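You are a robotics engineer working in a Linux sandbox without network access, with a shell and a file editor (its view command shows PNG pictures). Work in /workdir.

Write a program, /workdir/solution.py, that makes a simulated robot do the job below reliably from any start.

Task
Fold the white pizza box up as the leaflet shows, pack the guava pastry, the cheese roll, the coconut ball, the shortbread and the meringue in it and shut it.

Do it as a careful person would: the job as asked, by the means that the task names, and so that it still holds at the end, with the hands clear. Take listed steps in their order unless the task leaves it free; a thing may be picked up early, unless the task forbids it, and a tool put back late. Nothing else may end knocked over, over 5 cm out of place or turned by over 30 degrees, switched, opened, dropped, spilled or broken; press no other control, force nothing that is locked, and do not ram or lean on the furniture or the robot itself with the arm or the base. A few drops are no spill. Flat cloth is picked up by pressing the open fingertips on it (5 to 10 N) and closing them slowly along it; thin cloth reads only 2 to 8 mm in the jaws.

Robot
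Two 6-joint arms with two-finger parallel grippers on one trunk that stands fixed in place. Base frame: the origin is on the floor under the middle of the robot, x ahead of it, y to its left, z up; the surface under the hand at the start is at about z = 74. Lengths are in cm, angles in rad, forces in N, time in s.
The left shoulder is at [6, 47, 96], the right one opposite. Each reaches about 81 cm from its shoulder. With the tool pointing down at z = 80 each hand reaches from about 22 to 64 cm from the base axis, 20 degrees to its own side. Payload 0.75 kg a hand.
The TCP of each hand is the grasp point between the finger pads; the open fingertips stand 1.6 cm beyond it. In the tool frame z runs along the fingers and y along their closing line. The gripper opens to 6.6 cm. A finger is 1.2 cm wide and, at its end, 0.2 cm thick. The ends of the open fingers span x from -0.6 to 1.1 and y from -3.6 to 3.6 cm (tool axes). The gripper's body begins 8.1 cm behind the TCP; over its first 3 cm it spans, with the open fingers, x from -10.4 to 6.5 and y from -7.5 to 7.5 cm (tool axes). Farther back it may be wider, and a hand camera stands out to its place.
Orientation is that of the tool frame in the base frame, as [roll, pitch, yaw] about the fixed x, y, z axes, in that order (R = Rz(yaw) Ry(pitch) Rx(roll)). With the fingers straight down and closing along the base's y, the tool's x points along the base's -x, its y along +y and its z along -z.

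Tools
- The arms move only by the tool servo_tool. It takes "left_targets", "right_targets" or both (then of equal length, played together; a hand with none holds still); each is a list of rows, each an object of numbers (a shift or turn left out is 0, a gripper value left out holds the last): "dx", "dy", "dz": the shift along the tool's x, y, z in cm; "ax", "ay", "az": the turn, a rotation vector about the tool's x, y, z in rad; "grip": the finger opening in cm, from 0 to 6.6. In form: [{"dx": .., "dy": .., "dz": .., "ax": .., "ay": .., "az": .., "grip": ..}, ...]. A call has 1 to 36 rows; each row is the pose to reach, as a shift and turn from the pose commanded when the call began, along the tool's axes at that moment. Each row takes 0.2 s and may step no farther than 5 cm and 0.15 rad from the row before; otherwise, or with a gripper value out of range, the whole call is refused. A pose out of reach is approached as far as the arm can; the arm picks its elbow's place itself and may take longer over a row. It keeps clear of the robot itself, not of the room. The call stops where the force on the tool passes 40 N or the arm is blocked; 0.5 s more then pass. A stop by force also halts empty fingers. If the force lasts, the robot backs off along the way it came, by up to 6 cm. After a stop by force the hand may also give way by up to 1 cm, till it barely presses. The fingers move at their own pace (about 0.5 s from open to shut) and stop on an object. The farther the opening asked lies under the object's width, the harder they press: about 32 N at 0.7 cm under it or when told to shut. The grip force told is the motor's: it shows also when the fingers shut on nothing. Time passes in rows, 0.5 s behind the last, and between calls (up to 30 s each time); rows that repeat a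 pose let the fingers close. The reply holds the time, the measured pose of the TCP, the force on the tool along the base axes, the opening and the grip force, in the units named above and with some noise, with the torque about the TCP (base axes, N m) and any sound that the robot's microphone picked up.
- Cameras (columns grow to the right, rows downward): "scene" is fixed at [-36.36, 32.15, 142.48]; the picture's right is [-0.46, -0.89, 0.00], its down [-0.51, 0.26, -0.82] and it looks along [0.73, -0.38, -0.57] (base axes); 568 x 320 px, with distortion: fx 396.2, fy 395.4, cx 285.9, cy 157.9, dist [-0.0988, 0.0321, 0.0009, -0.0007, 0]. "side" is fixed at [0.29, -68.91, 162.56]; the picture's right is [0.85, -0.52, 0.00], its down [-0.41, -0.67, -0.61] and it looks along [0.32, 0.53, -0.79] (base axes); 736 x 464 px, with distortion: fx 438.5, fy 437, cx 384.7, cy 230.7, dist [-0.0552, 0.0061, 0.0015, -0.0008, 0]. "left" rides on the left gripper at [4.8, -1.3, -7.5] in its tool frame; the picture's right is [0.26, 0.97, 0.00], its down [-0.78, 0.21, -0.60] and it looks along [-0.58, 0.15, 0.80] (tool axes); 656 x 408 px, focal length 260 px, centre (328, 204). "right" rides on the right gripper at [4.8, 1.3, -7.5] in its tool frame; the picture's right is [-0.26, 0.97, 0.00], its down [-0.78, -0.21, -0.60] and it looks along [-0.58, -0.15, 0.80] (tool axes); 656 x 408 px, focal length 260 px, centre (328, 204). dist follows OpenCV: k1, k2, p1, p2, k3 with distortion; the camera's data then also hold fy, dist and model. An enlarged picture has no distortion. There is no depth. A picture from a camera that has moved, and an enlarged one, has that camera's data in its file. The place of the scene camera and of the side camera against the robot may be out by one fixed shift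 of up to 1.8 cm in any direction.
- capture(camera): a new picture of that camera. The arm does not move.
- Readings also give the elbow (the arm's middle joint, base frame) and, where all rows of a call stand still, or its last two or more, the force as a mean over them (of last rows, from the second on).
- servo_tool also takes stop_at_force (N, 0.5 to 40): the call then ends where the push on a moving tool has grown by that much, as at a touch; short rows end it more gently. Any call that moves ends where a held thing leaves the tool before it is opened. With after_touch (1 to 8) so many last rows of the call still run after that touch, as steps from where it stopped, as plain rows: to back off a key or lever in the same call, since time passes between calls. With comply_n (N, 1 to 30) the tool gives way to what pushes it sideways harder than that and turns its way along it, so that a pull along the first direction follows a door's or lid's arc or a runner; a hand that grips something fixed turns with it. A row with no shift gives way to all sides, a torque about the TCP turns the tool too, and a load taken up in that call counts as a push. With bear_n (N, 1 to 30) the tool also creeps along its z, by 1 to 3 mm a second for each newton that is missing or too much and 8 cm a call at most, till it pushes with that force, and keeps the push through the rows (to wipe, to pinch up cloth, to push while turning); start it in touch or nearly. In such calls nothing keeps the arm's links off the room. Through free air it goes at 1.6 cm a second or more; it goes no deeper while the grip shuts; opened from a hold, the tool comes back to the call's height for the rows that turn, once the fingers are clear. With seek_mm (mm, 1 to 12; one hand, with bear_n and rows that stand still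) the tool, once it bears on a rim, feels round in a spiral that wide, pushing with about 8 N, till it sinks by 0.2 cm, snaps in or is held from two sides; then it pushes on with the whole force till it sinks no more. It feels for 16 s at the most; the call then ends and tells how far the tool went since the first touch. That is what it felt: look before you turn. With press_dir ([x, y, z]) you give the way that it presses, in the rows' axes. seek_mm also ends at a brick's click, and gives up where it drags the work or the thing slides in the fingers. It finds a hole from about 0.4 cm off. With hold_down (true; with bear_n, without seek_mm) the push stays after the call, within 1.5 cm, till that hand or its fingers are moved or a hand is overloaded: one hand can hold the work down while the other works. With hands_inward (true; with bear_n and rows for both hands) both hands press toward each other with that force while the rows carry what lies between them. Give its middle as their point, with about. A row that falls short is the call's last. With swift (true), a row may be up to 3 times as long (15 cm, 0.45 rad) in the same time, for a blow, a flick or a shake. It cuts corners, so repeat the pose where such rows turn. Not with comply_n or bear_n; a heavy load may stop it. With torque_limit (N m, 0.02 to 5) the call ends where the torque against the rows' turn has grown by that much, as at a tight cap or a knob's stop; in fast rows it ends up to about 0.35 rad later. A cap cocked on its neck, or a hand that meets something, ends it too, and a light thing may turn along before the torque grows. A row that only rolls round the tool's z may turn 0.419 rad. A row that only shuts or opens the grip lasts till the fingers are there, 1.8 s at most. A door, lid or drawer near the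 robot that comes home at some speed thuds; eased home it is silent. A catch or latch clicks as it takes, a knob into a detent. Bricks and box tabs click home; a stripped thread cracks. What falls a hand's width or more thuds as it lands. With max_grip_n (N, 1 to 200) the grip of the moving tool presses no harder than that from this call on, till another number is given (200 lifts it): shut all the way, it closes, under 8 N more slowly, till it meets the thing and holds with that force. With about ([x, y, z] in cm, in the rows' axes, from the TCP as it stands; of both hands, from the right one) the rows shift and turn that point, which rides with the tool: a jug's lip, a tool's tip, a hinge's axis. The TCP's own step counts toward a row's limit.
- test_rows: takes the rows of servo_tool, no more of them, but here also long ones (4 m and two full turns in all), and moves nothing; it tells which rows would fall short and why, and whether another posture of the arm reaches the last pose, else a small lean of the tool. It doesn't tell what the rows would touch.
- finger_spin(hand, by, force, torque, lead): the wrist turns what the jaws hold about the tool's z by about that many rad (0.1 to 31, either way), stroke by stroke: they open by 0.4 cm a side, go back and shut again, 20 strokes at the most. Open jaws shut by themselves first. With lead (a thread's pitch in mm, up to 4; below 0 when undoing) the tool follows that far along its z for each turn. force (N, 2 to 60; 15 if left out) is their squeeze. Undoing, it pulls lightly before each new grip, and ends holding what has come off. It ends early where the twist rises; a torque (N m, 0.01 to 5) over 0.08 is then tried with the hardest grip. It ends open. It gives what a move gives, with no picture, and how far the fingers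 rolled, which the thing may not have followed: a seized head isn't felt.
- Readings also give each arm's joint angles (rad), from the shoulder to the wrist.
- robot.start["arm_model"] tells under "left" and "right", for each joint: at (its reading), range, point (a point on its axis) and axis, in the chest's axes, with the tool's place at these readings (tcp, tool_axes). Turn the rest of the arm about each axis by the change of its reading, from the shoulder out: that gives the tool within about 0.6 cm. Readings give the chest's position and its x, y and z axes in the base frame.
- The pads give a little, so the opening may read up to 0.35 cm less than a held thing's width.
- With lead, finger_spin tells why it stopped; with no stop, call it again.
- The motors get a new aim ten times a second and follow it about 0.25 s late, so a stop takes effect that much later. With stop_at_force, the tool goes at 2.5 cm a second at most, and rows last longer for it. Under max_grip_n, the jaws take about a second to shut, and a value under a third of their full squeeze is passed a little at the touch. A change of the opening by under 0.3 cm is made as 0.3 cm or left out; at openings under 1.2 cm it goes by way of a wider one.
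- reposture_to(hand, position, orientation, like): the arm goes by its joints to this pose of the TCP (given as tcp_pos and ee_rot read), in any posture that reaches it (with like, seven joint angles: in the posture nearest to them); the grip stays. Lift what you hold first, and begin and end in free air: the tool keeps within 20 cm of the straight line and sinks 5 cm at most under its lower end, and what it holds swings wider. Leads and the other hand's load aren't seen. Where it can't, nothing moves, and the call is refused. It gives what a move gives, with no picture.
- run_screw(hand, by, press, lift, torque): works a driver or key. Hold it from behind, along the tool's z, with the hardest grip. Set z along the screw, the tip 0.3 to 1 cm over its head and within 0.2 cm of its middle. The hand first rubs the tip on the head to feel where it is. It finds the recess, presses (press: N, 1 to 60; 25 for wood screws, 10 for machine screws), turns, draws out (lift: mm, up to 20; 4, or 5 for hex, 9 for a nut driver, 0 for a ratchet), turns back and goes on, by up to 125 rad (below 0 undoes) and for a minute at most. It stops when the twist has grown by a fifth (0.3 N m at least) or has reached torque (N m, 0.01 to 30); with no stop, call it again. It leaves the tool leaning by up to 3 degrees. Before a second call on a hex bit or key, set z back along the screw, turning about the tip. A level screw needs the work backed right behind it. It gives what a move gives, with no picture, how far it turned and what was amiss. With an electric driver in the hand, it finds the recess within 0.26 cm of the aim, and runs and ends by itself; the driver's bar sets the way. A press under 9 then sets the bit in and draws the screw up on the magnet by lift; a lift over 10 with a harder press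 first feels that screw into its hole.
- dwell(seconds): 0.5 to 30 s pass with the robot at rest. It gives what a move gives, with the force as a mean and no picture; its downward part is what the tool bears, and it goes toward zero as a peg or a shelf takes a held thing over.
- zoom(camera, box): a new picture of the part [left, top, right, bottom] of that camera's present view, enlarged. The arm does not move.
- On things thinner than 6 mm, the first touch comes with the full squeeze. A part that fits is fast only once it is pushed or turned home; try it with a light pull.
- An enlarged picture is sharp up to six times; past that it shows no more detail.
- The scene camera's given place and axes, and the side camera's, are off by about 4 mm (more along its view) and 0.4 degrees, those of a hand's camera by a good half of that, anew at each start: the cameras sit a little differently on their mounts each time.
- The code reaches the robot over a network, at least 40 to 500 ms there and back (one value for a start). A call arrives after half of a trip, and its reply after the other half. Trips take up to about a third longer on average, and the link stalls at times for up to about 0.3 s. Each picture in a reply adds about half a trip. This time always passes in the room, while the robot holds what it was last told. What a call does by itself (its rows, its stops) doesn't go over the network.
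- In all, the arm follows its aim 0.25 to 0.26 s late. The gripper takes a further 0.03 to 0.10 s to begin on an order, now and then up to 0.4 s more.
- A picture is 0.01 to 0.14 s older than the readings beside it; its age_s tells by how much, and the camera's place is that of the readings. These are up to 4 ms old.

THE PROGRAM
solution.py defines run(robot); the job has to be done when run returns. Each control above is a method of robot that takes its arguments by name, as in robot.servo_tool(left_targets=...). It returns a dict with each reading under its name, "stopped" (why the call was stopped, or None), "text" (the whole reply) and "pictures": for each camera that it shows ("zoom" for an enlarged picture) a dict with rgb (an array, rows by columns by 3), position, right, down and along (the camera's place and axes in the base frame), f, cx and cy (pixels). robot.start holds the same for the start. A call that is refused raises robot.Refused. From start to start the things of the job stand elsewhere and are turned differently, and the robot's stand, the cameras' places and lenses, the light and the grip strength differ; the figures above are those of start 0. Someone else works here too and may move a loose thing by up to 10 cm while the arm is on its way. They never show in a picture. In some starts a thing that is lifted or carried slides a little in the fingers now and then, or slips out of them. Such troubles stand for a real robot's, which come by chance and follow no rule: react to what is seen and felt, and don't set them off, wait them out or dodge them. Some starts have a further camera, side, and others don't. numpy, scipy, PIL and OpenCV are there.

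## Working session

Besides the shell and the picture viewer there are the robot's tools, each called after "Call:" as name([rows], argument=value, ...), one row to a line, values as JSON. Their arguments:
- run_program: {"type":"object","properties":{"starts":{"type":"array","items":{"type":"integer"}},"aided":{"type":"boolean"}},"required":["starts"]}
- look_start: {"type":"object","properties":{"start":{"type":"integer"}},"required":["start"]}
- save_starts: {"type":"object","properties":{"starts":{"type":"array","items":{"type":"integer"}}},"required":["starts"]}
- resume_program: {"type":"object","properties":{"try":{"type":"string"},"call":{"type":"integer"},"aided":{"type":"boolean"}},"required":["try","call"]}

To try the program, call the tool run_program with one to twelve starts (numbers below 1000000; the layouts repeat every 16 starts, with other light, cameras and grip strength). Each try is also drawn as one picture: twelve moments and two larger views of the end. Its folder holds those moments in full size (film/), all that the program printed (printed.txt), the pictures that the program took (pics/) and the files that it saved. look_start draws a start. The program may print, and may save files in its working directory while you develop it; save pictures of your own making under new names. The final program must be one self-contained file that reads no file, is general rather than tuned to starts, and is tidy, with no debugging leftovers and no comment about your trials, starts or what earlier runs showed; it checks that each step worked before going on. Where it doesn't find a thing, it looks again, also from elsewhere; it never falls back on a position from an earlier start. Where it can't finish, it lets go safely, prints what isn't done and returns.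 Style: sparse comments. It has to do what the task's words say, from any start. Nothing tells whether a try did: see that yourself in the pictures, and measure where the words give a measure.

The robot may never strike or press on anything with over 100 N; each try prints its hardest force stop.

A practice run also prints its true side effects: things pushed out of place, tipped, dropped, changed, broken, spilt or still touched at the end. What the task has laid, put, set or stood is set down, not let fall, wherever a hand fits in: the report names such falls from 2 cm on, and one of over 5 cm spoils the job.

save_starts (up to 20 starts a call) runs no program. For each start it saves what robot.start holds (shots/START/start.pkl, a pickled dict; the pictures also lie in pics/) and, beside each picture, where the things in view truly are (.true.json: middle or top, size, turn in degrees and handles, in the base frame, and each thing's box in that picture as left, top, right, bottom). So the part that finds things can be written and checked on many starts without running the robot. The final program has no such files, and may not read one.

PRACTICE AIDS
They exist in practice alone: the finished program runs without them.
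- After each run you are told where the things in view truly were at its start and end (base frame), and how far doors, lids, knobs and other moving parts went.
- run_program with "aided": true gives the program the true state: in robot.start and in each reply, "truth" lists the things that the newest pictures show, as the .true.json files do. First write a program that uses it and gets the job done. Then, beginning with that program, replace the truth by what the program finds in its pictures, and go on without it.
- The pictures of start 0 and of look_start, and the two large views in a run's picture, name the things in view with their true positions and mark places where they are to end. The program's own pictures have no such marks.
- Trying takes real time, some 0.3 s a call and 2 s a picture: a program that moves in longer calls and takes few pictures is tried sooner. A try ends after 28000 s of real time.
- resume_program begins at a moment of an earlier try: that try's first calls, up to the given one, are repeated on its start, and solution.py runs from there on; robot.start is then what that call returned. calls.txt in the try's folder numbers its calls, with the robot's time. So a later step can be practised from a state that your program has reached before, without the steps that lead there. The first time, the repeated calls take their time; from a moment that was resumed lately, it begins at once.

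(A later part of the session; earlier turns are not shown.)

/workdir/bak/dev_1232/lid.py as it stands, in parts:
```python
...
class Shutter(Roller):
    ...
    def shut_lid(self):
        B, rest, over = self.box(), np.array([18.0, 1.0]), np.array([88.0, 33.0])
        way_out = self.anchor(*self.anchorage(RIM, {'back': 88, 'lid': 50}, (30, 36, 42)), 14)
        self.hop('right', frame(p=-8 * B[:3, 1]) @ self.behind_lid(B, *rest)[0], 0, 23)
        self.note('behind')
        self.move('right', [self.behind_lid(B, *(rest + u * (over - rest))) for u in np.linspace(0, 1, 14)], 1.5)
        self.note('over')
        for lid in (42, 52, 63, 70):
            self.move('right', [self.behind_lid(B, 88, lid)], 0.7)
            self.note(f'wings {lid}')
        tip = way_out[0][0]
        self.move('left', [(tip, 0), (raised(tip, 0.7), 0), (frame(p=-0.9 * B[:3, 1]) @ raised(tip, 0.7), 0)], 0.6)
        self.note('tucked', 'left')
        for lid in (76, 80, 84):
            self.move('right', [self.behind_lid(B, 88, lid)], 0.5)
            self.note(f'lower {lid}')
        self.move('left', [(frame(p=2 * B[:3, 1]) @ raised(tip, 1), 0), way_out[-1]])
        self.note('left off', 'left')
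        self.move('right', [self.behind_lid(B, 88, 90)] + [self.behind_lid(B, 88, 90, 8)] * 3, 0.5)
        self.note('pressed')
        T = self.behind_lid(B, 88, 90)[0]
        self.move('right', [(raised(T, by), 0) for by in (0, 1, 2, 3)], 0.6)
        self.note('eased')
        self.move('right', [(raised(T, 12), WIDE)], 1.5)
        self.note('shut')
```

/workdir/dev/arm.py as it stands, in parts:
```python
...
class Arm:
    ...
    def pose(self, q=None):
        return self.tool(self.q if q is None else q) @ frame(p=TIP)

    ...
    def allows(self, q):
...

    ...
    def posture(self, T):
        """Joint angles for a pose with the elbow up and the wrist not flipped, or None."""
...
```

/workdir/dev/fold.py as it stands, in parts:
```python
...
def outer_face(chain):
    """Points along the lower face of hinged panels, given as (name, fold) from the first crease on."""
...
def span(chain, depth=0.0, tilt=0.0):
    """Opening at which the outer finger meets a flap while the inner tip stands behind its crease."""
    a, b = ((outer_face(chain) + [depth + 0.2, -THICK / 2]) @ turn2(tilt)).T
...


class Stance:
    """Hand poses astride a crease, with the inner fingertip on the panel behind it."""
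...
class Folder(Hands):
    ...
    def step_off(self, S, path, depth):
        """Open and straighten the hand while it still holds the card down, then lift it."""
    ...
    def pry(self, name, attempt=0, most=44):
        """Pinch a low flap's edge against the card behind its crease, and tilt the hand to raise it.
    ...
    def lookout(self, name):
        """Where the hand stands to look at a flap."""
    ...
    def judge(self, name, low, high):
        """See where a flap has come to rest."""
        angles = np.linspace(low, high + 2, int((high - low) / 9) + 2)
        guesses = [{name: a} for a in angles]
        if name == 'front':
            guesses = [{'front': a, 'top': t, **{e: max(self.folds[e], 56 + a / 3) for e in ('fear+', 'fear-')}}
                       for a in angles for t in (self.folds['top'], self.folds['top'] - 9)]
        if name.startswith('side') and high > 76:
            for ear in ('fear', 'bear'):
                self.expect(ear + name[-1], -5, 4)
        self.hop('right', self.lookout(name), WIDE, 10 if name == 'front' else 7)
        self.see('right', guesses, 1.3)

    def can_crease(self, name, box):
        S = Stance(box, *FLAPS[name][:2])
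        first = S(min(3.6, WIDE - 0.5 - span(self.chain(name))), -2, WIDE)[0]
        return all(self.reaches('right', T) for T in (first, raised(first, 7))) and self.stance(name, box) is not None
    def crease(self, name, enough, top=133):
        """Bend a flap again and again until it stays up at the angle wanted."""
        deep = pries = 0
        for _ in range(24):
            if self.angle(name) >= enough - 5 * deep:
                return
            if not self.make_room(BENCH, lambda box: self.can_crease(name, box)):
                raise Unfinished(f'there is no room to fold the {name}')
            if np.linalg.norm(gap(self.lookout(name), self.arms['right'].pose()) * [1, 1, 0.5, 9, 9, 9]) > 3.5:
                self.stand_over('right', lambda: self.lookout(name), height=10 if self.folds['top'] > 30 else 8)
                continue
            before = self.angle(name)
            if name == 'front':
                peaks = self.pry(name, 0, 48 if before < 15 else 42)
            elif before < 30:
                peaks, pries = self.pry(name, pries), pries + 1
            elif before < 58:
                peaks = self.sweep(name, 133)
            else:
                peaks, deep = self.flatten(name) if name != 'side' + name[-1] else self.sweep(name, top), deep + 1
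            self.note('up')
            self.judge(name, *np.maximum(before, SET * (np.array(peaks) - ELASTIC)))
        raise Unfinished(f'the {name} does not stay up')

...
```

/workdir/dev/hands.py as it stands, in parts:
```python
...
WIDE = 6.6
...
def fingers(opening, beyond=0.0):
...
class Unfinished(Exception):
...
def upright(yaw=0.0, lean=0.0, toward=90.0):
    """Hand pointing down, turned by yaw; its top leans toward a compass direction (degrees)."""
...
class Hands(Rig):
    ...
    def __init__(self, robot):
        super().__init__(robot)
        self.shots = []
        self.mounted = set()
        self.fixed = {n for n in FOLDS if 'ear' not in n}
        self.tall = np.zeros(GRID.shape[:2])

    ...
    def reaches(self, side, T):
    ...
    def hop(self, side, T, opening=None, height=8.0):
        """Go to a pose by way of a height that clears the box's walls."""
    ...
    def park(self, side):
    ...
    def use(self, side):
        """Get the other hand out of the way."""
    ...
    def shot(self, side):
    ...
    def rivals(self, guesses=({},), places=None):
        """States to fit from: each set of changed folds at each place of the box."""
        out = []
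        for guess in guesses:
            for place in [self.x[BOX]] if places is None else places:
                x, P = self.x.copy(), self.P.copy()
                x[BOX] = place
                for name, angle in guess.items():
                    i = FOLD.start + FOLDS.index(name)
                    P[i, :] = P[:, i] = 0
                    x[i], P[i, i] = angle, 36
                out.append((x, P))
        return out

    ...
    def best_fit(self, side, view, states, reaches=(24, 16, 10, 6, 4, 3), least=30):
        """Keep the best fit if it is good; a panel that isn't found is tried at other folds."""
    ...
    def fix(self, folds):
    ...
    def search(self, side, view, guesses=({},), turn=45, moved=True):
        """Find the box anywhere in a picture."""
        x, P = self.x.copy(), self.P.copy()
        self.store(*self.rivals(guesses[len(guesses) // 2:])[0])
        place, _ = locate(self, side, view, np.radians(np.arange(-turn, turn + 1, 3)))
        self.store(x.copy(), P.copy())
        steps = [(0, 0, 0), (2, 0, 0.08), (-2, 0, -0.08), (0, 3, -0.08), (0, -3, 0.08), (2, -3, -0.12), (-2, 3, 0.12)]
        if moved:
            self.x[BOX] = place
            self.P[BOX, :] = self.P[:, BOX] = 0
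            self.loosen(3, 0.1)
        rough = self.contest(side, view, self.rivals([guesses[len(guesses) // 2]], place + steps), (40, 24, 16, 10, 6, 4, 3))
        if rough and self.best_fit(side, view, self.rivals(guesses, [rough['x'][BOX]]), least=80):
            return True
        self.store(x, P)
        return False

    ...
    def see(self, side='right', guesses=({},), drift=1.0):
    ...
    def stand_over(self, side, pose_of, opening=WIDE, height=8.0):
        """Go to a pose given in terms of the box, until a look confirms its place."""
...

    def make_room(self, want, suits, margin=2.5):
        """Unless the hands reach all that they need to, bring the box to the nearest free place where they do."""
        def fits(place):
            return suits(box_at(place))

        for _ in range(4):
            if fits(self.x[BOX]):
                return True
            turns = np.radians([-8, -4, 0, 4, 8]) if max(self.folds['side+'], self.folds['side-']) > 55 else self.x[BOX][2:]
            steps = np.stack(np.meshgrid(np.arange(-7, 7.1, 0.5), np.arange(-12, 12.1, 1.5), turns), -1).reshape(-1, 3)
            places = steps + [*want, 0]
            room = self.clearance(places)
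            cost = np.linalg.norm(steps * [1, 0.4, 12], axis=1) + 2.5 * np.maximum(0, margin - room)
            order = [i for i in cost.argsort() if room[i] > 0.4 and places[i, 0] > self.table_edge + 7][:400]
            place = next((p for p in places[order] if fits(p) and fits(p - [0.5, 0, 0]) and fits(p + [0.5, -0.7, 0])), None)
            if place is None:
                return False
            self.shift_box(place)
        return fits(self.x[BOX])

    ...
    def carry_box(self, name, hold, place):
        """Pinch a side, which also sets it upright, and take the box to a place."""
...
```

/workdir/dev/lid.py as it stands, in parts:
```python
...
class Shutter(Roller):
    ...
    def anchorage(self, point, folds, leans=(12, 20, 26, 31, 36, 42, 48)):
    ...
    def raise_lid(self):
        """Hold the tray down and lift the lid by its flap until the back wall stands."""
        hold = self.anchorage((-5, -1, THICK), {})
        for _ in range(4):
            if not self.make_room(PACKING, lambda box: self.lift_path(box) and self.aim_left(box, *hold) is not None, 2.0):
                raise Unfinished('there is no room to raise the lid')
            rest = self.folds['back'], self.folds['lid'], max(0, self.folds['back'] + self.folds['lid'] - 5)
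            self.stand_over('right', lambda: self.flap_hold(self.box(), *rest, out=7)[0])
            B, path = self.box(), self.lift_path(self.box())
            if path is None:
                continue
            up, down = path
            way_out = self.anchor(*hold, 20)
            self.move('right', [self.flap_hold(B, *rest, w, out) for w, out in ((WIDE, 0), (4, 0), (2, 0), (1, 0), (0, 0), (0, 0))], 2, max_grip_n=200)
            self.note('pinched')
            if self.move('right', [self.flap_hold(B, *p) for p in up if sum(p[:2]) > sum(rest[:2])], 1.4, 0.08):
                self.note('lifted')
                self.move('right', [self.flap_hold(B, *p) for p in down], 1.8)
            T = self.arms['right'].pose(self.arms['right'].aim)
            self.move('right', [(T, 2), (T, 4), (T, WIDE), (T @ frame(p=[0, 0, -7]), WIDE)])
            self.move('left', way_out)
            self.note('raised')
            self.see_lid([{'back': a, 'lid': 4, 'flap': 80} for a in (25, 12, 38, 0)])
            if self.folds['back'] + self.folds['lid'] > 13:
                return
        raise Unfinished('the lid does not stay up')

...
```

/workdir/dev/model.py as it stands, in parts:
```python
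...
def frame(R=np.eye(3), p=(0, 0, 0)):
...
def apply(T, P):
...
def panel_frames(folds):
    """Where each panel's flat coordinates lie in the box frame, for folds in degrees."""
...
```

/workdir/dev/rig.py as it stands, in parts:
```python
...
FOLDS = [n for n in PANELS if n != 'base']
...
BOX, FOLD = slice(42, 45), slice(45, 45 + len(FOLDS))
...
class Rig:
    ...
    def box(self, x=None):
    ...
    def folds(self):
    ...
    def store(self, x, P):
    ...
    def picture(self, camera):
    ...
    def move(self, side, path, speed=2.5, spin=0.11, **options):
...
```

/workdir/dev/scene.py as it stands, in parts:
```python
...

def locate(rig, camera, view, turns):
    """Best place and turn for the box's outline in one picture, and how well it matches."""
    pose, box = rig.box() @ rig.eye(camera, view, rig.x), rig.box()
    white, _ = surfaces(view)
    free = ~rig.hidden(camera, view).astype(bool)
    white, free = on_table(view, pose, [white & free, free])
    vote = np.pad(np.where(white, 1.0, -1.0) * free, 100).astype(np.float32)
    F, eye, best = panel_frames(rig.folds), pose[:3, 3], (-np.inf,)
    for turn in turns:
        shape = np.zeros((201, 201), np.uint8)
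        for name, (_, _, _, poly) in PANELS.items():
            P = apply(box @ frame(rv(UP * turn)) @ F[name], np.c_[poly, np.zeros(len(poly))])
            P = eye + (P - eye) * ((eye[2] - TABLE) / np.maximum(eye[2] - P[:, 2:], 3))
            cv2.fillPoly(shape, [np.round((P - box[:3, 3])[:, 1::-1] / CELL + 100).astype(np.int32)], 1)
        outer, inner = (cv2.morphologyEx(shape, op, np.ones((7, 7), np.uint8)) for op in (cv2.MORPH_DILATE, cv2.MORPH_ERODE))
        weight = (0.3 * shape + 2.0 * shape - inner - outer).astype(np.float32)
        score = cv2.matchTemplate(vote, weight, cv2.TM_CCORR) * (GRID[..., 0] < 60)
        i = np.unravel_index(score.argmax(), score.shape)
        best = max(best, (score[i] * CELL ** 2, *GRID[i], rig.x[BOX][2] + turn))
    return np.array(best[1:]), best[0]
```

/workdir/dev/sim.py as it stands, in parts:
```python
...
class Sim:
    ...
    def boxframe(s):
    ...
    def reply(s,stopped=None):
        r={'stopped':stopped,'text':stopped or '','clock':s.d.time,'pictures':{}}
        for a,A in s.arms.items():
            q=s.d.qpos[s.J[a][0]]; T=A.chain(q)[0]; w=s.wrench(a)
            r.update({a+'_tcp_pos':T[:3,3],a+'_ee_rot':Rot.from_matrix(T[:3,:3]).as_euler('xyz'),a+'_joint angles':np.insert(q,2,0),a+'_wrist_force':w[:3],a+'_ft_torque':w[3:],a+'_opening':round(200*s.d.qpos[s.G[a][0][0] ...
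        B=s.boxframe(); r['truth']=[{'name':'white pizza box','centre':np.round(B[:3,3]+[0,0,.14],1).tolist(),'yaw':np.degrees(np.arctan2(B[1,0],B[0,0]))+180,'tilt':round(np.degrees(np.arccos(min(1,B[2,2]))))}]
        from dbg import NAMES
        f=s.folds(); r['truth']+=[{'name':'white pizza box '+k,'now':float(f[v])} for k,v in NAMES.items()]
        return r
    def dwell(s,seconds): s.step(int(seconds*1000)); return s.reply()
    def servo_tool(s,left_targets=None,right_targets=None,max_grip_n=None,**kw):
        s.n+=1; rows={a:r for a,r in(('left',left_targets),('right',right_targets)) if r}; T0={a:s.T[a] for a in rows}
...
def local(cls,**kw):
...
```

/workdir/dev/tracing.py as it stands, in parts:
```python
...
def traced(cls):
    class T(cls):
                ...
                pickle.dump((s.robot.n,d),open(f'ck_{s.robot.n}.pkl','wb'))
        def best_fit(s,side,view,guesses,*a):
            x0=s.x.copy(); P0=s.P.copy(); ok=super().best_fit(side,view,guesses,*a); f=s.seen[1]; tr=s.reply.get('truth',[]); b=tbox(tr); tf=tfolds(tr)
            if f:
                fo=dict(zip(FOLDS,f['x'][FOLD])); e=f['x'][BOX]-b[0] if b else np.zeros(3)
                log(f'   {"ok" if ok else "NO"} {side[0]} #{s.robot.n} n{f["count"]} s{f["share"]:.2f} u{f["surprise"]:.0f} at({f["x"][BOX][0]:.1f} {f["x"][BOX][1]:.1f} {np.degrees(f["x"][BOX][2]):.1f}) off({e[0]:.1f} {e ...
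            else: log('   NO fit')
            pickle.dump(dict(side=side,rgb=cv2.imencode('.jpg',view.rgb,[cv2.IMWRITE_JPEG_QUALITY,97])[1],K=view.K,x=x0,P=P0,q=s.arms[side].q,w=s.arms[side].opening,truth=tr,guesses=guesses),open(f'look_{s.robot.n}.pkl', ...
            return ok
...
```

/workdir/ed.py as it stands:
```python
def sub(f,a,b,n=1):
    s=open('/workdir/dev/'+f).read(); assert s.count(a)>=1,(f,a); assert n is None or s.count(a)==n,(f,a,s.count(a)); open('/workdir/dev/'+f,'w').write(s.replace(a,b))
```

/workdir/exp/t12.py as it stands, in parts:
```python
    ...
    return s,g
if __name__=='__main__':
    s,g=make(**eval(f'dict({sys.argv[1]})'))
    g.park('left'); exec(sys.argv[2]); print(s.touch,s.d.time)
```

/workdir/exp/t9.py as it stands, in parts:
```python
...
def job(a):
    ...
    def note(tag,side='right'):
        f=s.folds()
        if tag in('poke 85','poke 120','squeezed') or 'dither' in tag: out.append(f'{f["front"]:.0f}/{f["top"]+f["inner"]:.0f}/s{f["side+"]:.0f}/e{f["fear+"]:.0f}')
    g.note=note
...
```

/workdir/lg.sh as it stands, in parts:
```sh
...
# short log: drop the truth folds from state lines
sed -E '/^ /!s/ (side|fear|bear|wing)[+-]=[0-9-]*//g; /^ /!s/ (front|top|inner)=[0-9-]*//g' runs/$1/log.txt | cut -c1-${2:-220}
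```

```bash
cd /workdir; cat > /tmp/p2.py <<'EOF'
import sys; sys.path.insert(0,'/workdir')
from ed import sub
sub('scene.py','def locate(rig, camera, view, turns):','def locate(rig, camera, view, folds, turns):')
sub('scene.py','panel_frames(rig.folds), pose','panel_frames(folds), pose')
sub('scene.py','''"""Best place and turn for the box's outline in one picture, and how well it matches."""''','''"""Best place and turn for the box's outline in one picture."""''')
sub('scene.py','return np.array(best[1:]), best[0]','return np.array(best[1:])')
sub('hands.py','''        x, P = self.x.copy(), self.P.copy()
        self.store(*self.rivals(guesses[len(guesses) // 2:])[0])
        place, _ = locate(self, side, view, np.radians(np.arange(-turn, turn + 1, 3)))
        self.store(x.copy(), P.copy())
''','''        x, P, likely = self.x.copy(), self.P.copy(), guesses[len(guesses) // 2]
        place = locate(self, side, view, {**self.folds, **likely}, np.radians(np.arange(-turn, turn + 1, 3)))
''')
sub('hands.py','self.rivals([guesses[len(guesses) // 2]], place + steps)','self.rivals([likely], place + steps)')
sub('hands.py',"self.rivals(guesses, [rough['x'][BOX]]), least=80)","self.rivals(guesses, [rough['x'][:BOX.stop]]), least=80)")
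sub('hands.py',"                x[BOX] = place\n                for name","                x[BOX.stop - len(place):BOX.stop] = place\n                for name")
# ---- fold
sub('fold.py','''        guesses = [{name: a} for a in angles]
        if name == 'front':
            guesses = [{'front': a, 'top': t, **{e: max(self.folds[e], 56 + a / 3) for e in ('fear+', 'fear-')}}
                       for a in angles for t in (self.folds['top'], self.folds['top'] - 9)]
''','''        guesses = [{name: a} for a in angles]
        if name == 'top':
            self.fix(dict.fromkeys(CURL, 1 + high / 20))
            guesses = [{n: a - self.folds[n]} for a in angles for n in CURL]
        if name == 'front':
            curl = max(CURL, key=self.folds.get)
            guesses = [{'front': a, curl: self.folds[curl] - less, **{e: max(self.folds[e], 44 + a / 1.6) for e in ('fear+', 'fear-')}}
                       for a in angles for less in (0, 9)]
''')
sub('fold.py','''        self.see('right', guesses, 1.3)

    def can_crease''','''        self.see('right', guesses, 1.3)
        if name == 'top':
            self.fixed.discard(max(CURL, key=self.folds.get))

    def can_crease''')
sub('fold.py',"BENCH = ","CURL = ('top', 'inner')\nBENCH = ")
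sub('fold.py','''        deep = pries = 0
''','''        deep = pries = 0
        self.fixed.discard(name)
''')
sub('fold.py',"peaks = self.pry(name, 0, 48 if before < 15 else 42)","peaks = self.pry(name, 0, 48 if before < 15 else 42 if before < 24 else 27)")
sub('tracing.py','''        def best_fit(s,side,view,guesses,*a):
            x0=s.x.copy(); P0=s.P.copy(); ok=super().best_fit(side,view,guesses,*a); f=s.seen[1];''','''        def best_fit(s,side,view,guesses,*a,**k):
            x0=s.x.copy(); P0=s.P.copy(); ok=super().best_fit(side,view,guesses,*a,**k); f=s.seen[1];''')
sub('tracing.py',"or P0[FOLD,FOLD][FOLDS.index(k)].max()>9","or f['before'][FOLD,FOLD][FOLDS.index(k)].max()>20")
sub('tracing.py',"truth=tr,guesses=guesses)","truth=tr,guesses=guesses[:40],fixed=set(s.fixed),load=s.load)")
EOF
python3 /tmp/p2.py; grep -n "front" dev/fold.py
```

```text
7:         'front': ((0, 9.65), (0, 1), ['front', 'top', 'inner'])}
8:LENGTH = {'side': 4.8, 'wing': 4.05, 'flap': 4.12, 'front': 4.8, 'top': 0.69, 'inner': 4.58}
69:        arm, flat, best = self.arms['right'], self.angle(name) < 9 and name != 'front', None
100:        reach = 5.65 if name == 'front' else span(self.chain(name))
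101:        flat = rest < 4 and name != 'front'
105:        way_in = [S(d - 1.5, tilt, WIDE, lift=k) for k in (9, 1.2)] if name == 'front' else [S(d, tilt, WIDE, lift=6)]
108:        if name == 'front':
150:        depth, lift = (6.5, 10) if name == 'front' else (4.5, 8) if name == 'top' else (2.5, 8)
160:        if name == 'front':
162:            guesses = [{'front': a, curl: self.folds[curl] - less, **{e: max(self.folds[e], 44 + a / 1.6) for e in ('fear+', 'fear-')}}
167:        self.hop('right', self.lookout(name), WIDE, 10 if name == 'front' else 7)
190:            if name == 'front':
```

```bash
cd /workdir; cat > dev/roll.py <<'EOF'
from fold import *

GRASP, PRESS = 4.0, -5.5
ROLLING = (35.0, -21.0)
LATCHED = {'front': 90, 'top': 85, 'inner': 95, 'side+': 89.5, 'side-': 89.5, 'fear+': 89.5, 'fear-': 89.5}
LEFT_VIEWS = (((-2, 18, 21), -90, 5, 110), ((-4, 13, 16), -20, 15, 120), ((-4, 8, 14), 60, 32, 120),
              ((-5, 13, 12), -90, 25, 115), ((-5, 12, 12), -150, 25, 115), ((-5, 9, 12), -90, 35, 120))


class Roller(Folder):
    def look_over(self, guesses=({},), drift=1.0, yaw=0):
        self.use('right')
        self.hop('right', self.box() @ frame(upright(yaw), (-1, 1, 19) if yaw else (-3, 5, 17)), WIDE, 14)
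        return self.see('right', guesses, drift)

    def learn_left(self):
        """Learn the left arm's errors from looks at the box, which must lie still between the right hand's looks."""
        for _ in range(3):
            self.look_over(yaw=90)
            self.look_over(drift=0.02)
            x, P, good = self.x.copy(), self.P.copy(), 0
            self.park('right')
            for p, *turn in LEFT_VIEWS:
                T = self.box() @ frame(upright(*turn), p)
                if self.reaches('left', T):
                    self.hop('left', T, WIDE, 14)
                    view = self.shot('left')
                    good += self.best_fit('left', view, self.rivals()) if good else self.search('left', view, turn=12, moved=False)
                    self.note('learn', 'left')
            self.park('left')
            self.hop('right', self.lookout('front'), WIDE, 14)
            if good > 1 and self.best_fit('right', self.shot('right'), self.rivals()):
                return
            self.store(x, P)
        raise Unfinished('the left hand does not see the box')

    def poke(self, box, fold, clear=0.0, force=0.0):
        """The left hand's shut tips on the inner wall, with the front wall upright and the rest folded this far."""
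        share = self.folds['top'] / max(1.0, self.folds['top'] + self.folds['inner'])
        top = min(fold * share, 95) if share > 0.5 else max(self.folds['top'], fold - 130)
        F = panel_frames({'front': 88, 'top': top, 'inner': fold - top})['inner']
        normal = -F[:3, 2]
        R = upright(-90, np.interp(fold, [60, 135], [42, 28]), np.interp(fold, [60, 135], [115, 128]))
        off = THICK / 2 + abs(normal @ R[:, :2]) @ [0.5, 0.2] + clear
        T = frame(R, apply(F, [PRESS, 18.9, 0]) + off * normal)
        return box @ T, 0.0, np.r_[box[:3, :3] @ (-force * normal), 0, 0, 0]

    def on_roll(self, box, clear=0.0, force=0.0):
        """The left hand's shut tips on top of the rolled wall."""
        return box @ frame(upright(-90, 28, 128), (PRESS, 9.1, 5.25 + clear)), 0.0, np.r_[-force * UP, 0, 0, 0]

    def holding(self, S, depth, tilt, front=85.0, **more):
        chain = [('front', front)] + [(n, self.folds[n]) for n in CURL]
        return S(depth, tilt, min(WIDE, span(chain, depth, tilt) - 0.1), **more)

    def stand_front_up(self, S):
        """Close the outer finger on the front wall till it stands, then lean the hand out of the inner wall's way."""
        rest, chain = min(self.folds['front'], 69), self.chain('front')
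        across = outer_face(chain)[:, 0]
        d = min(max(2.6, 0.6 - across.min()), WIDE - 0.3 - span(chain))
        entry = np.clip((WIDE - across.max() - across.min()) / 2, d - 0.8, d)
        path = [S(entry, 0, WIDE, lift=1.2), S(d, 0, WIDE, lift=1), S(d, 0, WIDE, lift=0.1), S(d, 0, WIDE, down=19, inward=3)]
        for angle in np.linspace(rest, 85, 9):
            x, z = outer_face([('front', angle)] + chain[1:])[-1]
            tilt = max(np.interp(angle, [rest, rest + 15, 85], [0, 8, 9]), np.degrees(np.arctan2(-x - d, z)) - 9)
            path.append(self.holding(S, d, tilt, angle, down=20, inward=4))
        most = np.interp(d, [2.6, 3.8], [47, 40])
        self.hop('right', S(entry, 0, WIDE, lift=10)[0], WIDE, 10)
        ok = self.move('right', path, 2, max_grip_n=15)
        self.note('raised')
        ok = ok and self.move('right', [self.holding(S, d, t, down=20, inward=4) for t in np.linspace(tilt, most, 5)], 2, 0.09)
        self.note('tilted')
        return ok, d, most

    def press_inner(self, B):
        """Work the inner wall down over the ears in short strokes, which keep them from jamming."""
        self.hop('left', self.poke(B, 45, 6)[0], 0, 16)
        self.move('left', [self.poke(B, 45, 1)] + [self.poke(B, f, force=2) for f in (55, 65, 75, 85)], 0.8)
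        self.note('poke 85', 'left')
        for attempt in range(4):
            for low in (108, 111, 114, 114) if attempt else (98, 102, 106, 110, 112):
                self.move('left', [self.poke(B, low, force=4)] * 2 + [self.poke(B, 88 + 0.65 * (low - 98))] * 2, 0.8)
                self.note(f'dither {low}', 'left')
            self.move('left', [self.poke(B, f, force=4) for f in (105, 112, 120, 120)], 0.6)
            self.note('poke 120', 'left')
            if self.arms['left'].pose()[2, 3] < self.poke(B, 120)[0][2, 3] + 0.6:
                return True
        return False

    def take_roll(self, S, depth, tilt):
        """While the left hand holds the inner wall down, get both walls between the right hand's fingers."""
        B = S.box
        self.move('right', [self.holding(S, depth, tilt, lift=0.4)]
                  + [S(d, min(t, tilt), WIDE, lift=0.5) for d, t in ((3.9, 42), (4.4, 32), (4.95, 18), (5.4, 6), (5.55, 0))]
                  + [S(5.55, 0, WIDE, down=15)], 1.5, 0.09)
        self.note('regrasp')
        self.move('left', [self.poke(B, f, force=5) for f in (130, 138)], 0.6)
        self.note('poke 140', 'left')
        self.move('right', [S(d, 0, w, lift=0.35) for d, w in ((5.55, WIDE), (4.6, 5.1), (3.9, 4.1), (3.4, 3.5), (3.1, 3.2))], 0.6, max_grip_n=200)
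        self.note('closing')

    def squeeze_roll(self, S):
        """Pinch the two walls together; rocking the hand helps the tabs over the floor."""
        arm = self.arms['right']
        for k in range(21):
            w = arm.opening
            if w < 1.05:
                return True
            tilt = 2 if k % 3 == 2 else min(14, 5 + 3 * (k % 3) + 2 * (k // 3))
            self.move('right', [S(w - 0.3, tilt, w, lift=0.2, grip=max(0, w - 1.0))] * 3, 0.6)
            self.note('squeeze')
        return False

    def seat_tabs(self, S):
        """Ease the pinch so that the tabs drop into their slots; if they don't click, press the roll down."""
        arm = self.arms['right']
        for force in (0, 14, 20, 25):
            if force:
                self.move('right', [S(0.75, 3, 0.85, lift=0.3, grip=0)] * 6, max_grip_n=12)
                self.move('left', [self.on_roll(S.box, k) for k in (2, 0.5)] + [self.on_roll(S.box, 0, force)] * 3, 1.0)
                self.note(f'top {force}', 'left')
            self.move('right', [S(0.75, 5, 0.85, lift=0.3, grip=0)] * 5, max_grip_n=200)
            self.note('squeezed')
            self.move('right', [S(1.0, 3, arm.opening + 0.5, lift=0.4)] * 3)
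            self.note('eased')
            if force:
                self.move('left', [self.on_roll(S.box, k) for k in (0, 2)], 1.0)
            if self.clicks:
                return

    def roll_once(self):
        B, self.clicks = self.box(), 0
        S = Stance(B, (GRASP, 9.65), (0, 1))
        ok, depth, tilt = self.stand_front_up(S)
        if ok and self.press_inner(B):
            self.take_roll(S, depth, tilt)
            self.back_off('left', 8)
            if self.squeeze_roll(S):
                self.seat_tabs(S)
            self.back_off('left', 4)
            self.move('right', [S(1.2, 0, 2, lift=0.8), S(2, 0, 3.5, lift=1)] * (self.clicks > 0) + [S(4, 0, WIDE, lift=1), S(4, 0, WIDE, lift=10)], 2)
        else:
            self.back_off('left', 9 * ok)
            self.step_off(S, [self.holding(S, depth, t, down=15) for t in (tilt, 30, 15)] * ok + [S(depth, 5, WIDE, down=12)], depth)
        self.note('free')
        self.park('left')

    def can_roll(self, box):
        S = Stance(box, (GRASP, 9.65), (0, 1))
        return (all(self.reaches('left', self.poke(box, *p)[0]) for p in ((45, 6), (85, -1), (112, -1), (140, -1), (140, 3)))
                and all(self.reaches('right', S(*p, lift=h)[0]) for *p, h in ((2.6, 0, WIDE, 10), (2.6, 0, WIDE, 0), (2.6, 47, 5, 0))))

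    def roll_in(self):
        """Raise the front wall and roll its inner half over the ears until its tabs click."""
        for attempt in range(4):
            for name in ('side-', 'side+'):
                handle = self.folds[name] < 77 and self.handle([name], self.x[BOX])
                if handle and (name == 'side-' or self.can_roll(self.box())):
                    self.carry_box(*handle, None)
            if not self.make_room(ROLLING, self.can_roll):
                raise Unfinished('there is no room to roll the front wall in')
            if 'left' not in self.learnt:
                self.learn_left()
                self.learnt.add('left')
            self.stand_over('right', lambda: self.lookout('front'), height=11)
            before = {n: self.folds[n] for n in LATCHED}
            self.roll_once()
            self.fixed -= set(LATCHED)
            if self.clicks:
                self.fix(LATCHED)
                return self.look_over(drift=1.5)
            sprung = [dict(zip(LATCHED, (f, *curl, 84, 84, e, e))) for f, e in ((50, 76), (64, 85))
                      for curl in ((before['top'], before['inner']), (72, 20), (72, 38), (72, 52), (20, 78), (35, 75))]
            self.look_over(sprung + [LATCHED], 1.5, 90)
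            self.note('sprung')
        raise Unfinished('the front wall does not click in')
EOF
cat > /tmp/p3.py <<'EOF'
import sys; sys.path.insert(0,'/workdir')
from ed import sub
sub('hands.py','''    def make_room(''','''    def back_off(self, side, by, opening=None):
        """Draw a hand back along its fingers, as far as the arm allows."""
        arm = self.arms[side]
        T = arm.pose(arm.aim)
        way = [P for P in (T @ frame(p=[0, 0, -k]) for k in np.arange(0, by + 0.1, 1.0)) if arm.posture(P) is not None]
        if way:
            self.move(side, [(way[0], opening), (way[-1], opening)])

    def make_room(''')
sub('hands.py',"        self.mounted = set()\n","        self.mounted, self.learnt = set(), set()\n")
sub('lid.py',"""        hold = self.anchorage((-5, -1, THICK), {})
""","""        hold = self.anchorage((-5, -1, THICK), {})
        self.fixed -= {'back', 'lid'}
""")
sub('sim.py',"""        B=s.boxframe(); r['truth']""","""        f=s.folds()
        if not s.locked and f['top']>80 and f['top']+f['inner']>176 and f['front']>85: s.locked=True; r['text']+='\\nheard: click'
        B=s.boxframe(); r['truth']""")
EOF
python3 /tmp/p3.py
cat > exp/t14.py <<'EOF'
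import sys; sys.path[:0]=['/workdir/dev']
import dbg,sim,time
from tracing import *
from roll import *
from multiprocessing import Pool
def make(mu=.45,side=(84,82),top=70,inner=0,front=36,ears=68,err=(0,0,0),cls=Roller,box=(35,-21,0),strength={'inner':1.1},muf=.62,**kw):
    s,g=sim.local(cls,muc=mu,mu=muf,box=box,rest={'side+':side[0],'side-':side[1],'fear+':ears,'fear-':ears,'bear+':62,'bear-':62,'front':front,'top':top,'inner':inner},
        peaks={'side+':160,'side-':160,**({'top':150} if top>60 else {}),**({'inner':150} if inner>60 else {})},strength=strength,**kw)
    see=g.see
    def look(*a,**k): see(); g.x[BOX]+=np.array(err)*[1,1,np.pi/180]; return True
    g.see=g.glance=look; g.shot=lambda side:None; g.search=lambda *a,**k:True; g.best_fit=lambda *a:True; g.learn_left=lambda:g.park('left')
    g.park('left'); g.stand_over('right',lambda:g.lookout('front'),height=11); s.T0=s.d.time
    return s,g
def job(a):
    s,g=make(**a); out=[]
    def note(tag,side='right'):
        f=s.folds(); b=s.boxframe()
        if not any(k in tag for k in('near','tilted','dither','left off')): out.append(f'{tag[:3]+tag[-2:]*tag[-1].isdigit()}:{f["front"]:.0f}/{f["top"]:.0f}/{f["inner"]:.0f}'+(f'/e{max(f["fear+"],f["fear-"]):.0f}' if max(f["fear+"],f["fear-"])>104 else ''))
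        s.turn=max(getattr(s,'turn',0),abs(np.degrees(np.arctan2(b[1,0],b[0,0]))))
    g.note=note
    try: g.roll_once()
    except Exception as e: out.append(repr(e))
    return f'{list(a.values())} clicks {g.clicks} turn {s.turn:.0f} {s.touch or ""} '+' '.join(out)
if __name__=='__main__':
    if len(sys.argv)>2:
        s,g=make(cls=traced(Roller),**eval(f'dict({sys.argv[1]})')); exec(sys.argv[2])
    else:
        for r in Pool(2).imap(job,eval(sys.argv[1])): print(r,flush=True)
EOF
time python3 exp/t14.py "[dict(mu=.45),dict(mu=.6,front=33),dict(mu=.5,top=4,inner=76,strength={'inner':.85}),dict(mu=.6,top=4,inner=76,front=38,strength={'inner':.75}),dict(mu=.5,top=70,inner=36,front=64,ears=86),dict(mu=.5,err=(.2,.25,1))]"
```

```text
[0.45] clicks 0 turn 0  rai:78/64/-1 pok85:81/87/4/e110 pok20:82/94/16 pok20:83/94/16 pok20:83/94/16 pok20:83/94/16 fre:36/76/1
[0.6, 33] clicks 0 turn 0  rai:62/69/-0 pok85:65/90/5 pok20:63/99/11 pok20:64/98/11 pok20:64/98/12 pok20:64/98/11 fre:24/76/1
[0.5, 4, 76, {'inner': 0.85}] clicks 0 turn 3  rai:83/2/61 pok85:89/4/73 pok20:86/8/102 pok20:86/11/112 reg:86/11/113 pok40:88/12/124 clo:89/14/129 squ:90/17/133 squ:91/20/135 squ:90/37/131 squ:91/51/128 squ:91/52/128 eas:90/45/128 top14:91/54/126 squ:90/55/125 eas:91/56/119 top20:91/56/124 squ:91/57/123 eas:91/59/116 top25:91/54/125 squ:91/55/125 eas:91/52/122 fre:36/24/72
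[0.6, 4, 76, 38, {'inner': 0.75}] clicks 0 turn 5 {('leftpalm', 'rightcam'): np.float64(5.5)} rai:84/2/59 pok85:92/3/66 pok20:94/4/80/e110 pok20:88/6/95 pok20:88/10/113 reg:88/10/114 pok40:90/12/123 clo:90/17/124 squ:90/19/128 squ:90/17/131 squ:90/20/132 squ:90/30/132 squ:91/47/129 squ:91/51/128 squ:91/51/128 eas:90/44/128 top14:91/53/126 squ:91/54/125 eas:91/54/121 top20:91/54/125 squ:91/55/124 eas:91/57/118 top25:91/53/127 squ:91/53/127 eas:90/44/128 fre:39/22/70
[0.5, 70, 36, 64, 86] clicks 1 turn 2 {('leftpalm', 'rightcam'): np.float64(2.0)} rai:82/53/38 pok85:91/65/33 pok20:91/85/44 reg:87/88/43 pok40:88/94/51 clo:88/95/57 squ:88/95/66 squ:91/77/91 squ:89/73/105 squ:91/79/102 squ:89/84/97 eas:89/95/84 fre:89/96/83
[0.5, (0.2, 0.25, 1)] clicks 0 turn 1  rai:67/68/-0 pok85:68/93/5 pok20:70/95/14 pok20:70/95/14 pok20:71/95/15 pok20:71/95/15 fre:30/76/1
real	0m47.536s
user	1m29.348s
sys	0m0.130s
```

```bash
cd /workdir; python3 exp/t14.py "mu=.6,front=33" "
S=Stance(g.box(),(GRASP,9.65),(0,1)); print({k:round(v) for k,v in g.folds.items()}); t0=s.d.time
print(g.stand_front_up(S)); print(s.contacts()); print(t0,s.d.time)
s.film(np.linspace(t0+1,s.d.time,18),centre=(0,10,4),scale=17)" 2>&1 | cut -c1-260
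```

```text
{'front': 24, 'top': 70, 'inner': 0, 'back': 0, 'lid': 0, 'flap': 0, 'side+': 69, 'fear+': 59, 'bear+': 61, 'wing+': 0, 'side-': 73, 'fear-': 63, 'bear-': 61, 'wing-': 0}
raised    #4 t9 r (3.7 10.8 0.8) (3.7 8.2 0.3) e(-0.3 0.5 0.0) F(10 17 14) w2.72/0 box(34.8 -22.4 0.2 0.0 0.0) front=62 top=69 side+=68 side-=69 fear+=79 fear-=79 bear+=61 bear-=61
tilted    #5 t13 r (3.7 11.1 3.9) (3.7 7.9 0.4) e(-0.3 0.2 -0.1) F(2 8 24) w4.73/0 box(34.8 -22.6 0.2 0.0 0.0) front=57 top=74 side+=69 side-=69 fear+=77 fear-=77 bear+=61 bear-=61
(True, np.float64(1.967452560179968), np.float64(47.0))
[('table', 'base', np.float64(4.3)), ('table', 'base1', np.float64(6.1)), ('table', 'base2', np.float64(5.9)), ('table', 'base3', np.float64(7.7)), ('table', 'base4', np.float64(4.2)), ('table', 'back', np.float64(0.3)), ('base1', 'rightf-1', np.float64(26.6))
3.8999999999996815 13.099999999998179
```

View /workdir/v.png

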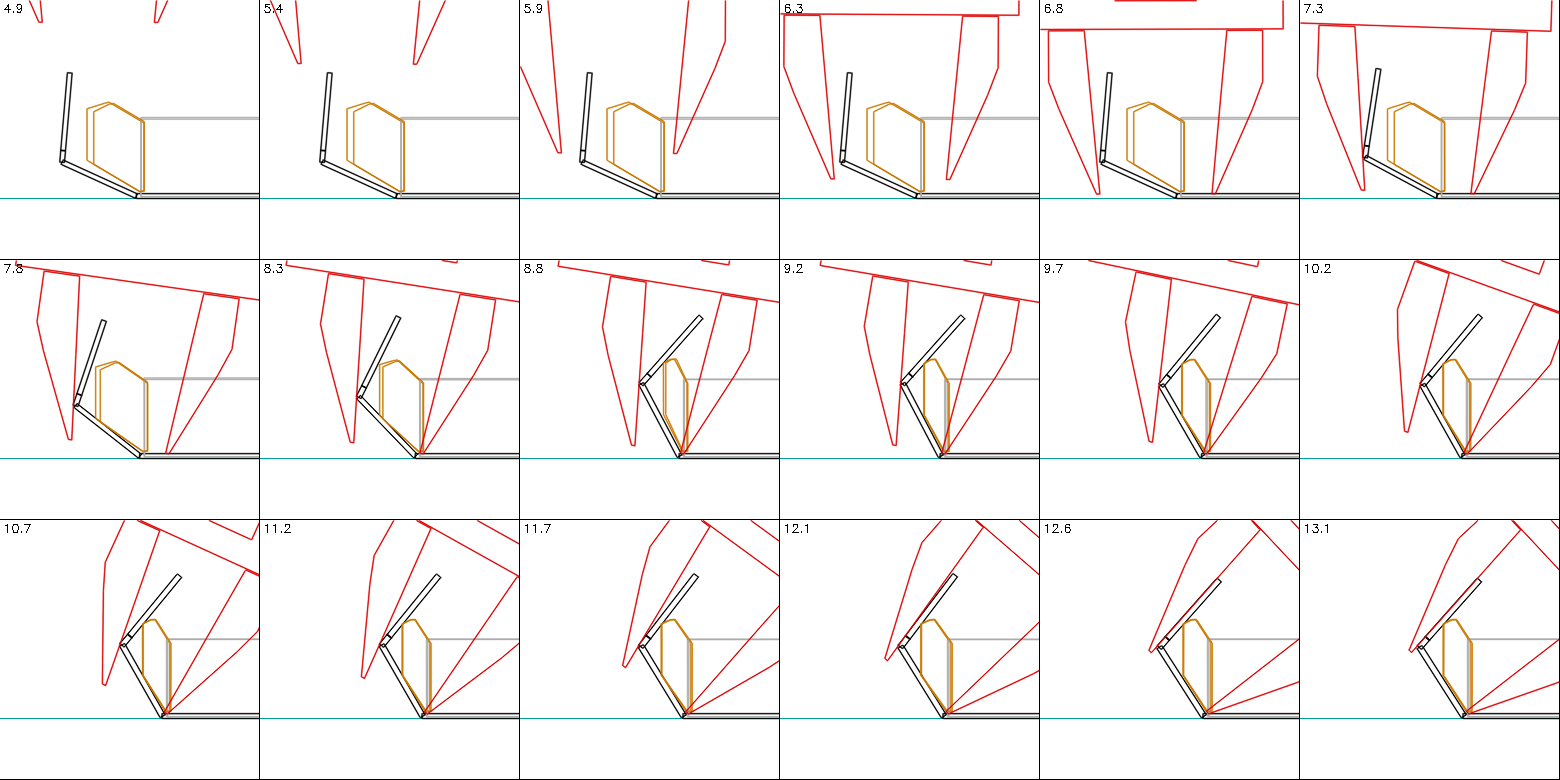

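```bash
cd /workdir; python3 - <<'EOF'
from ed import sub
sub('roll.py',"tilt = max(np.interp(angle, [rest, rest + 15, 85], [0, 8, 9]), np.degrees(np.arctan2(-x - d, z)) - 9)","tilt = max(min(self.K[0] * (angle - rest), self.K[1]), np.degrees(np.arctan2(-x - d, z)) - 9)")
sub('roll.py',"class Roller(Folder):\n","class Roller(Folder):\n    K = (0.6, 25)\n\n")
EOF
cat > exp/t15.py <<'EOF'
from t14 import *
def job(a):
    a=dict(a); K=a.pop('K'); s,g=make(**a); g.K=K; f0=s.folds(); b0=s.boxframe()[:3,3].copy(); out=[]
    def note(tag,side='right'):
        f=s.folds(); out.append(f'{f["front"]:.0f}/{f["top"]:.0f}/{f["inner"]:.0f} e{f["fear+"]:.0f} s{f["side+"]:.0f} dy{s.boxframe()[1,3]-b0[1]:.1f}')
    g.note=note; r=g.stand_front_up(Stance(g.box(),(GRASP,9.65),(0,1)))
    return f'{K} {list(a.values())} from {f0["front"]:.0f} s{f0["side+"]:.0f} d{r[1]:.1f} '+' | '.join(out)
if __name__=='__main__':
    for r in Pool(2).imap(job,[dict(K=K,**c) for c in eval(sys.argv[2]) for K in eval(sys.argv[1])]): print(r,flush=True)
EOF
cd exp; time python3 t15.py "[(.53,9),(.6,16),(.6,25),(.8,30),(.9,45)]" "[dict(mu=.6,front=33),dict(mu=.6,front=42),dict(mu=.6,front=42,side=(94,92)),dict(mu=.6,front=50,side=(94,92),muf=.75)]"
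```

```text
(0.53, 9) [0.6, 33] from 24 s69 d2.0 62/69/-0 e79 s68 dy-1.4 | 58/74/1 e77 s69 dy-1.6
(0.6, 16) [0.6, 33] from 24 s69 d2.0 60/70/0 e78 s68 dy-1.6 | 56/75/1 e76 s68 dy-1.7
(0.6, 25) [0.6, 33] from 24 s69 d2.0 58/70/0 e75 s68 dy-1.5 | 55/75/1 e76 s69 dy-1.6
(0.8, 30) [0.6, 33] from 24 s69 d2.0 57/70/0 e75 s69 dy-1.6 | 55/76/1 e76 s69 dy-1.7
(0.9, 45) [0.6, 33] from 24 s69 d2.0 79/68/-0 e100 s68 dy-0.0 | 82/67/-0 e104 s69 dy-0.0
(0.53, 9) [0.6, 42] from 33 s70 d2.4 81/64/-1 e99 s69 dy-0.2 | 84/65/-1 e102 s71 dy-0.3
(0.6, 16) [0.6, 42] from 33 s70 d2.4 76/67/-0 e93 s68 dy-0.5 | 77/65/-1 e94 s69 dy-0.7
(0.6, 25) [0.6, 42] from 33 s70 d2.4 82/66/-0 e103 s69 dy-0.3 | 84/65/-1 e103 s70 dy-0.3
(0.8, 30) [0.6, 42] from 33 s70 d2.4 79/67/-0 e99 s69 dy-0.5 | 81/66/-1 e100 s70 dy-0.5
(0.9, 45) [0.6, 42] from 33 s70 d2.4 89/66/-0 e114 s71 dy-0.0 | 89/66/-1 e114 s71 dy-0.0
(0.53, 9) [0.6, 42, (94, 92)] from 34 s74 d2.4 84/63/-1 e101 s72 dy-0.1 | 86/66/-1 e105 s75 dy-0.2
(0.6, 16) [0.6, 42, (94, 92)] from 34 s74 d2.4 79/68/-0 e96 s73 dy-0.4 | 81/66/-0 e97 s73 dy-0.5
(0.6, 25) [0.6, 42, (94, 92)] from 34 s74 d2.4 84/68/-0 e104 s73 dy-0.2 | 86/66/-0 e104 s75 dy-0.2
(0.8, 30) [0.6, 42, (94, 92)] from 34 s74 d2.4 80/69/0 e99 s73 dy-0.4 | 82/68/-0 e100 s74 dy-0.5
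(0.9, 45) [0.6, 42, (94, 92)] from 34 s74 d2.4 90/68/-0 e113 s76 dy-0.0 | 90/68/-0 e113 s76 dy-0.0
(0.53, 9) [0.6, 50, (94, 92), 0.75] from 40 s75 d2.6 86/63/-1 e104 s74 dy0.0 | 90/66/-1 e108 s77 dy-0.0
(0.6, 16) [0.6, 50, (94, 92), 0.75] from 40 s75 d2.6 84/67/-0 e102 s74 dy-0.2 | 86/66/-1 e103 s75 dy-0.2
(0.6, 25) [0.6, 50, (94, 92), 0.75] from 40 s75 d2.6 88/68/-0 e110 s75 dy-0.0 | 90/66/-0 e109 s77 dy-0.0
(0.8, 30) [0.6, 50, (94, 92), 0.75] from 40 s75 d2.6 87/68/0 e108 s75 dy-0.1 | 89/67/-0 e108 s77 dy-0.1
(0.9, 45) [0.6, 50, (94, 92), 0.75] from 40 s75 d2.6 89/69/0 e112 s76 dy-0.0 | 90/69/-0 e112 s77 dy-0.0
real	0m18.509s
user	0m35.661s
sys	0m0.176s
```

```bash
cd /workdir; sed -i 's/K = (0.6, 25)/K = (0.9, 45)/' dev/roll.py; python3 exp/t14.py "mu=.5,top=4,inner=76,front=44,side=(94,92),strength={'inner':.85}" "
n0=g.note; ts=[]
def note(tag,side='right'):
    if tag[:3] in('top','eas') or tag=='squeezed':
        n0(tag,side); ts.append(s.d.time)
        if tag[:3]=='top':
            for n in('leftf1','leftf-1','inner','top'): print('     ',n,{k:(v[0].round(1).tolist(),v[1].round(2).tolist()) for k,v in s.forces(n).items()})
g.note=note; g.roll_once()
s.film(ts[:12],centre=(0,9,4),scale=42,size=400,cols=4)" 2>&1 | sed -E 's/ (side|fear|bear|wing)[+-]=[0-9-]*//g' | cut -c1-330
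```

```text
squeezed  #33 t59 r (4.0 9.7 0.8) (4.0 8.9 0.7) e(0.0 -0.0 0.1) F(9 10 -3) w0.83/32 box(34.9 -20.9 0.1 0.3 1.0) front=91 top=52 inner=128
eased     #34 t60 r (4.0 9.9 0.7) (4.0 8.6 0.6) e(0.0 -0.1 -0.1) F(-10 -11 2) w1.40/3 box(34.9 -20.7 0.3 0.2 1.0) front=90 top=44 inner=128
top 14    #36 t64 l (-5.5 9.1 5.4) (-5.5 9.1 5.4) e(-0.0 0.0 0.2) F(0 -2 21) w-0.04/0 box(34.8 -21.1 -0.2 0.0 0.0) front=91 top=54 inner=126
      leftf1 {}
      leftf-1 {'top': ([1.9, -5.2, -17.3], [-5.58, 9.12, 5.45])}
      inner {'fear+': ([1.4, 13.4, -3.9], [9.7, 9.18, 3.55]), 'fear-': ([-0.2, 6.6, -1.7], [-7.97, 9.18, 0.76])}
      top {'leftf-1': ([-1.9, 5.2, 17.3], [-5.58, 9.12, 5.45])}
squeezed  #37 t66 r (4.0 9.5 0.4) (4.0 8.7 0.3) e(-0.0 -0.3 -0.3) F(10 10 -7) w0.83/32 box(34.8 -21.2 -0.3 0.0 0.0) front=90 top=55 inner=125
eased     #38 t67 r (4.0 9.6 0.5) (4.0 8.2 0.4) e(0.0 -0.4 -0.3) F(-10 -12 2) w1.35/1 box(34.8 -21.2 -0.4 0.0 0.0) front=91 top=55 inner=120
top 20    #41 t73 l (-5.5 9.3 5.3) (-5.5 9.3 5.3) e(0.0 0.2 0.0) F(-0 -1 27) w-0.05/0 box(34.9 -21.2 0.6 0.0 0.0) front=91 top=56 inner=124
      leftf1 {}
      leftf-1 {'top': ([1.4, -3.8, -22.4], [-5.52, 9.11, 5.43])}
      inner {'fear+': ([-0.2, 4.7, -1.1], [10.55, 9.18, 0.74]), 'fear-': ([0.2, 4.7, -1.1], [-10.55, 9.18, 0.74])}
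      top {'fear+': ([0.1, -0.1, -0.9], [7.37, 9.47, 4.86]), 'fear-': ([-0.0, -0.1, -0.7], [-7.37, 9.47, 4.86]), 'leftf-1': ([-1.4, 3.8, 22.4], [-5.52, 9.11, 5.43])}
squeezed  #42 t74 r (4.0 9.5 0.4) (4.0 8.7 0.4) e(0.0 -0.2 -0.2) F(11 11 -7) w0.84/32 box(34.9 -21.2 0.6 0.0 0.0) front=90 top=58 inner=122
eased     #43 t75 r (4.1 9.7 0.6) (4.1 8.3 0.5) e(0.1 -0.3 -0.2) F(-10 -12 2) w1.35/1 box(34.9 -21.2 0.6 0.0 0.0) front=91 top=62 inner=114
top 25    #46 t81 l (-5.5 9.5 5.0) (-5.4 9.5 5.1) e(0.0 0.4 -0.2) F(0 -2 32) w-0.06/0 box(35.1 -21.2 1.9 0.0 0.0) front=91 top=55 inner=125
      leftf1 {}
      leftf-1 {'top': ([3.5, -10.7, -32.0], [-5.43, 9.46, 5.2])}
      inner {'fear+': ([0.0, 6.0, -0.3], [7.86, 9.18, 0.75]), 'fear-': ([-0.0, 5.9, -0.5], [-7.86, 9.18, 0.75]), 'rightf-1': ([-0.0, -1.1, -0.2], [3.7, 8.9, 0.75])}
      top {'fear+': ([0.2, -0.8, -1.2], [7.37, 9.47, 4.86]), 'fear-': ([-0.1, -0.3, -0.6], [-7.37, 9.47, 4.86]), 'leftf-1': ([-3.5, 10.7, 32.0], [-5.43, 9.46, 5.2])}
squeezed  #47 t83 r (4.0 9.6 0.6) (4.0 8.8 0.5) e(0.0 -0.1 -0.1) F(10 10 -5) w0.86/32 box(35.1 -21.2 1.9 0.0 0.0) front=91 top=56 inner=124
eased     #48 t84 r (4.1 9.7 0.6) (4.1 8.3 0.6) e(0.1 -0.3 -0.1) F(-10 -12 3) w1.38/1 box(35.1 -21.2 1.9 0.0 0.0) front=91 top=54 inner=120
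```

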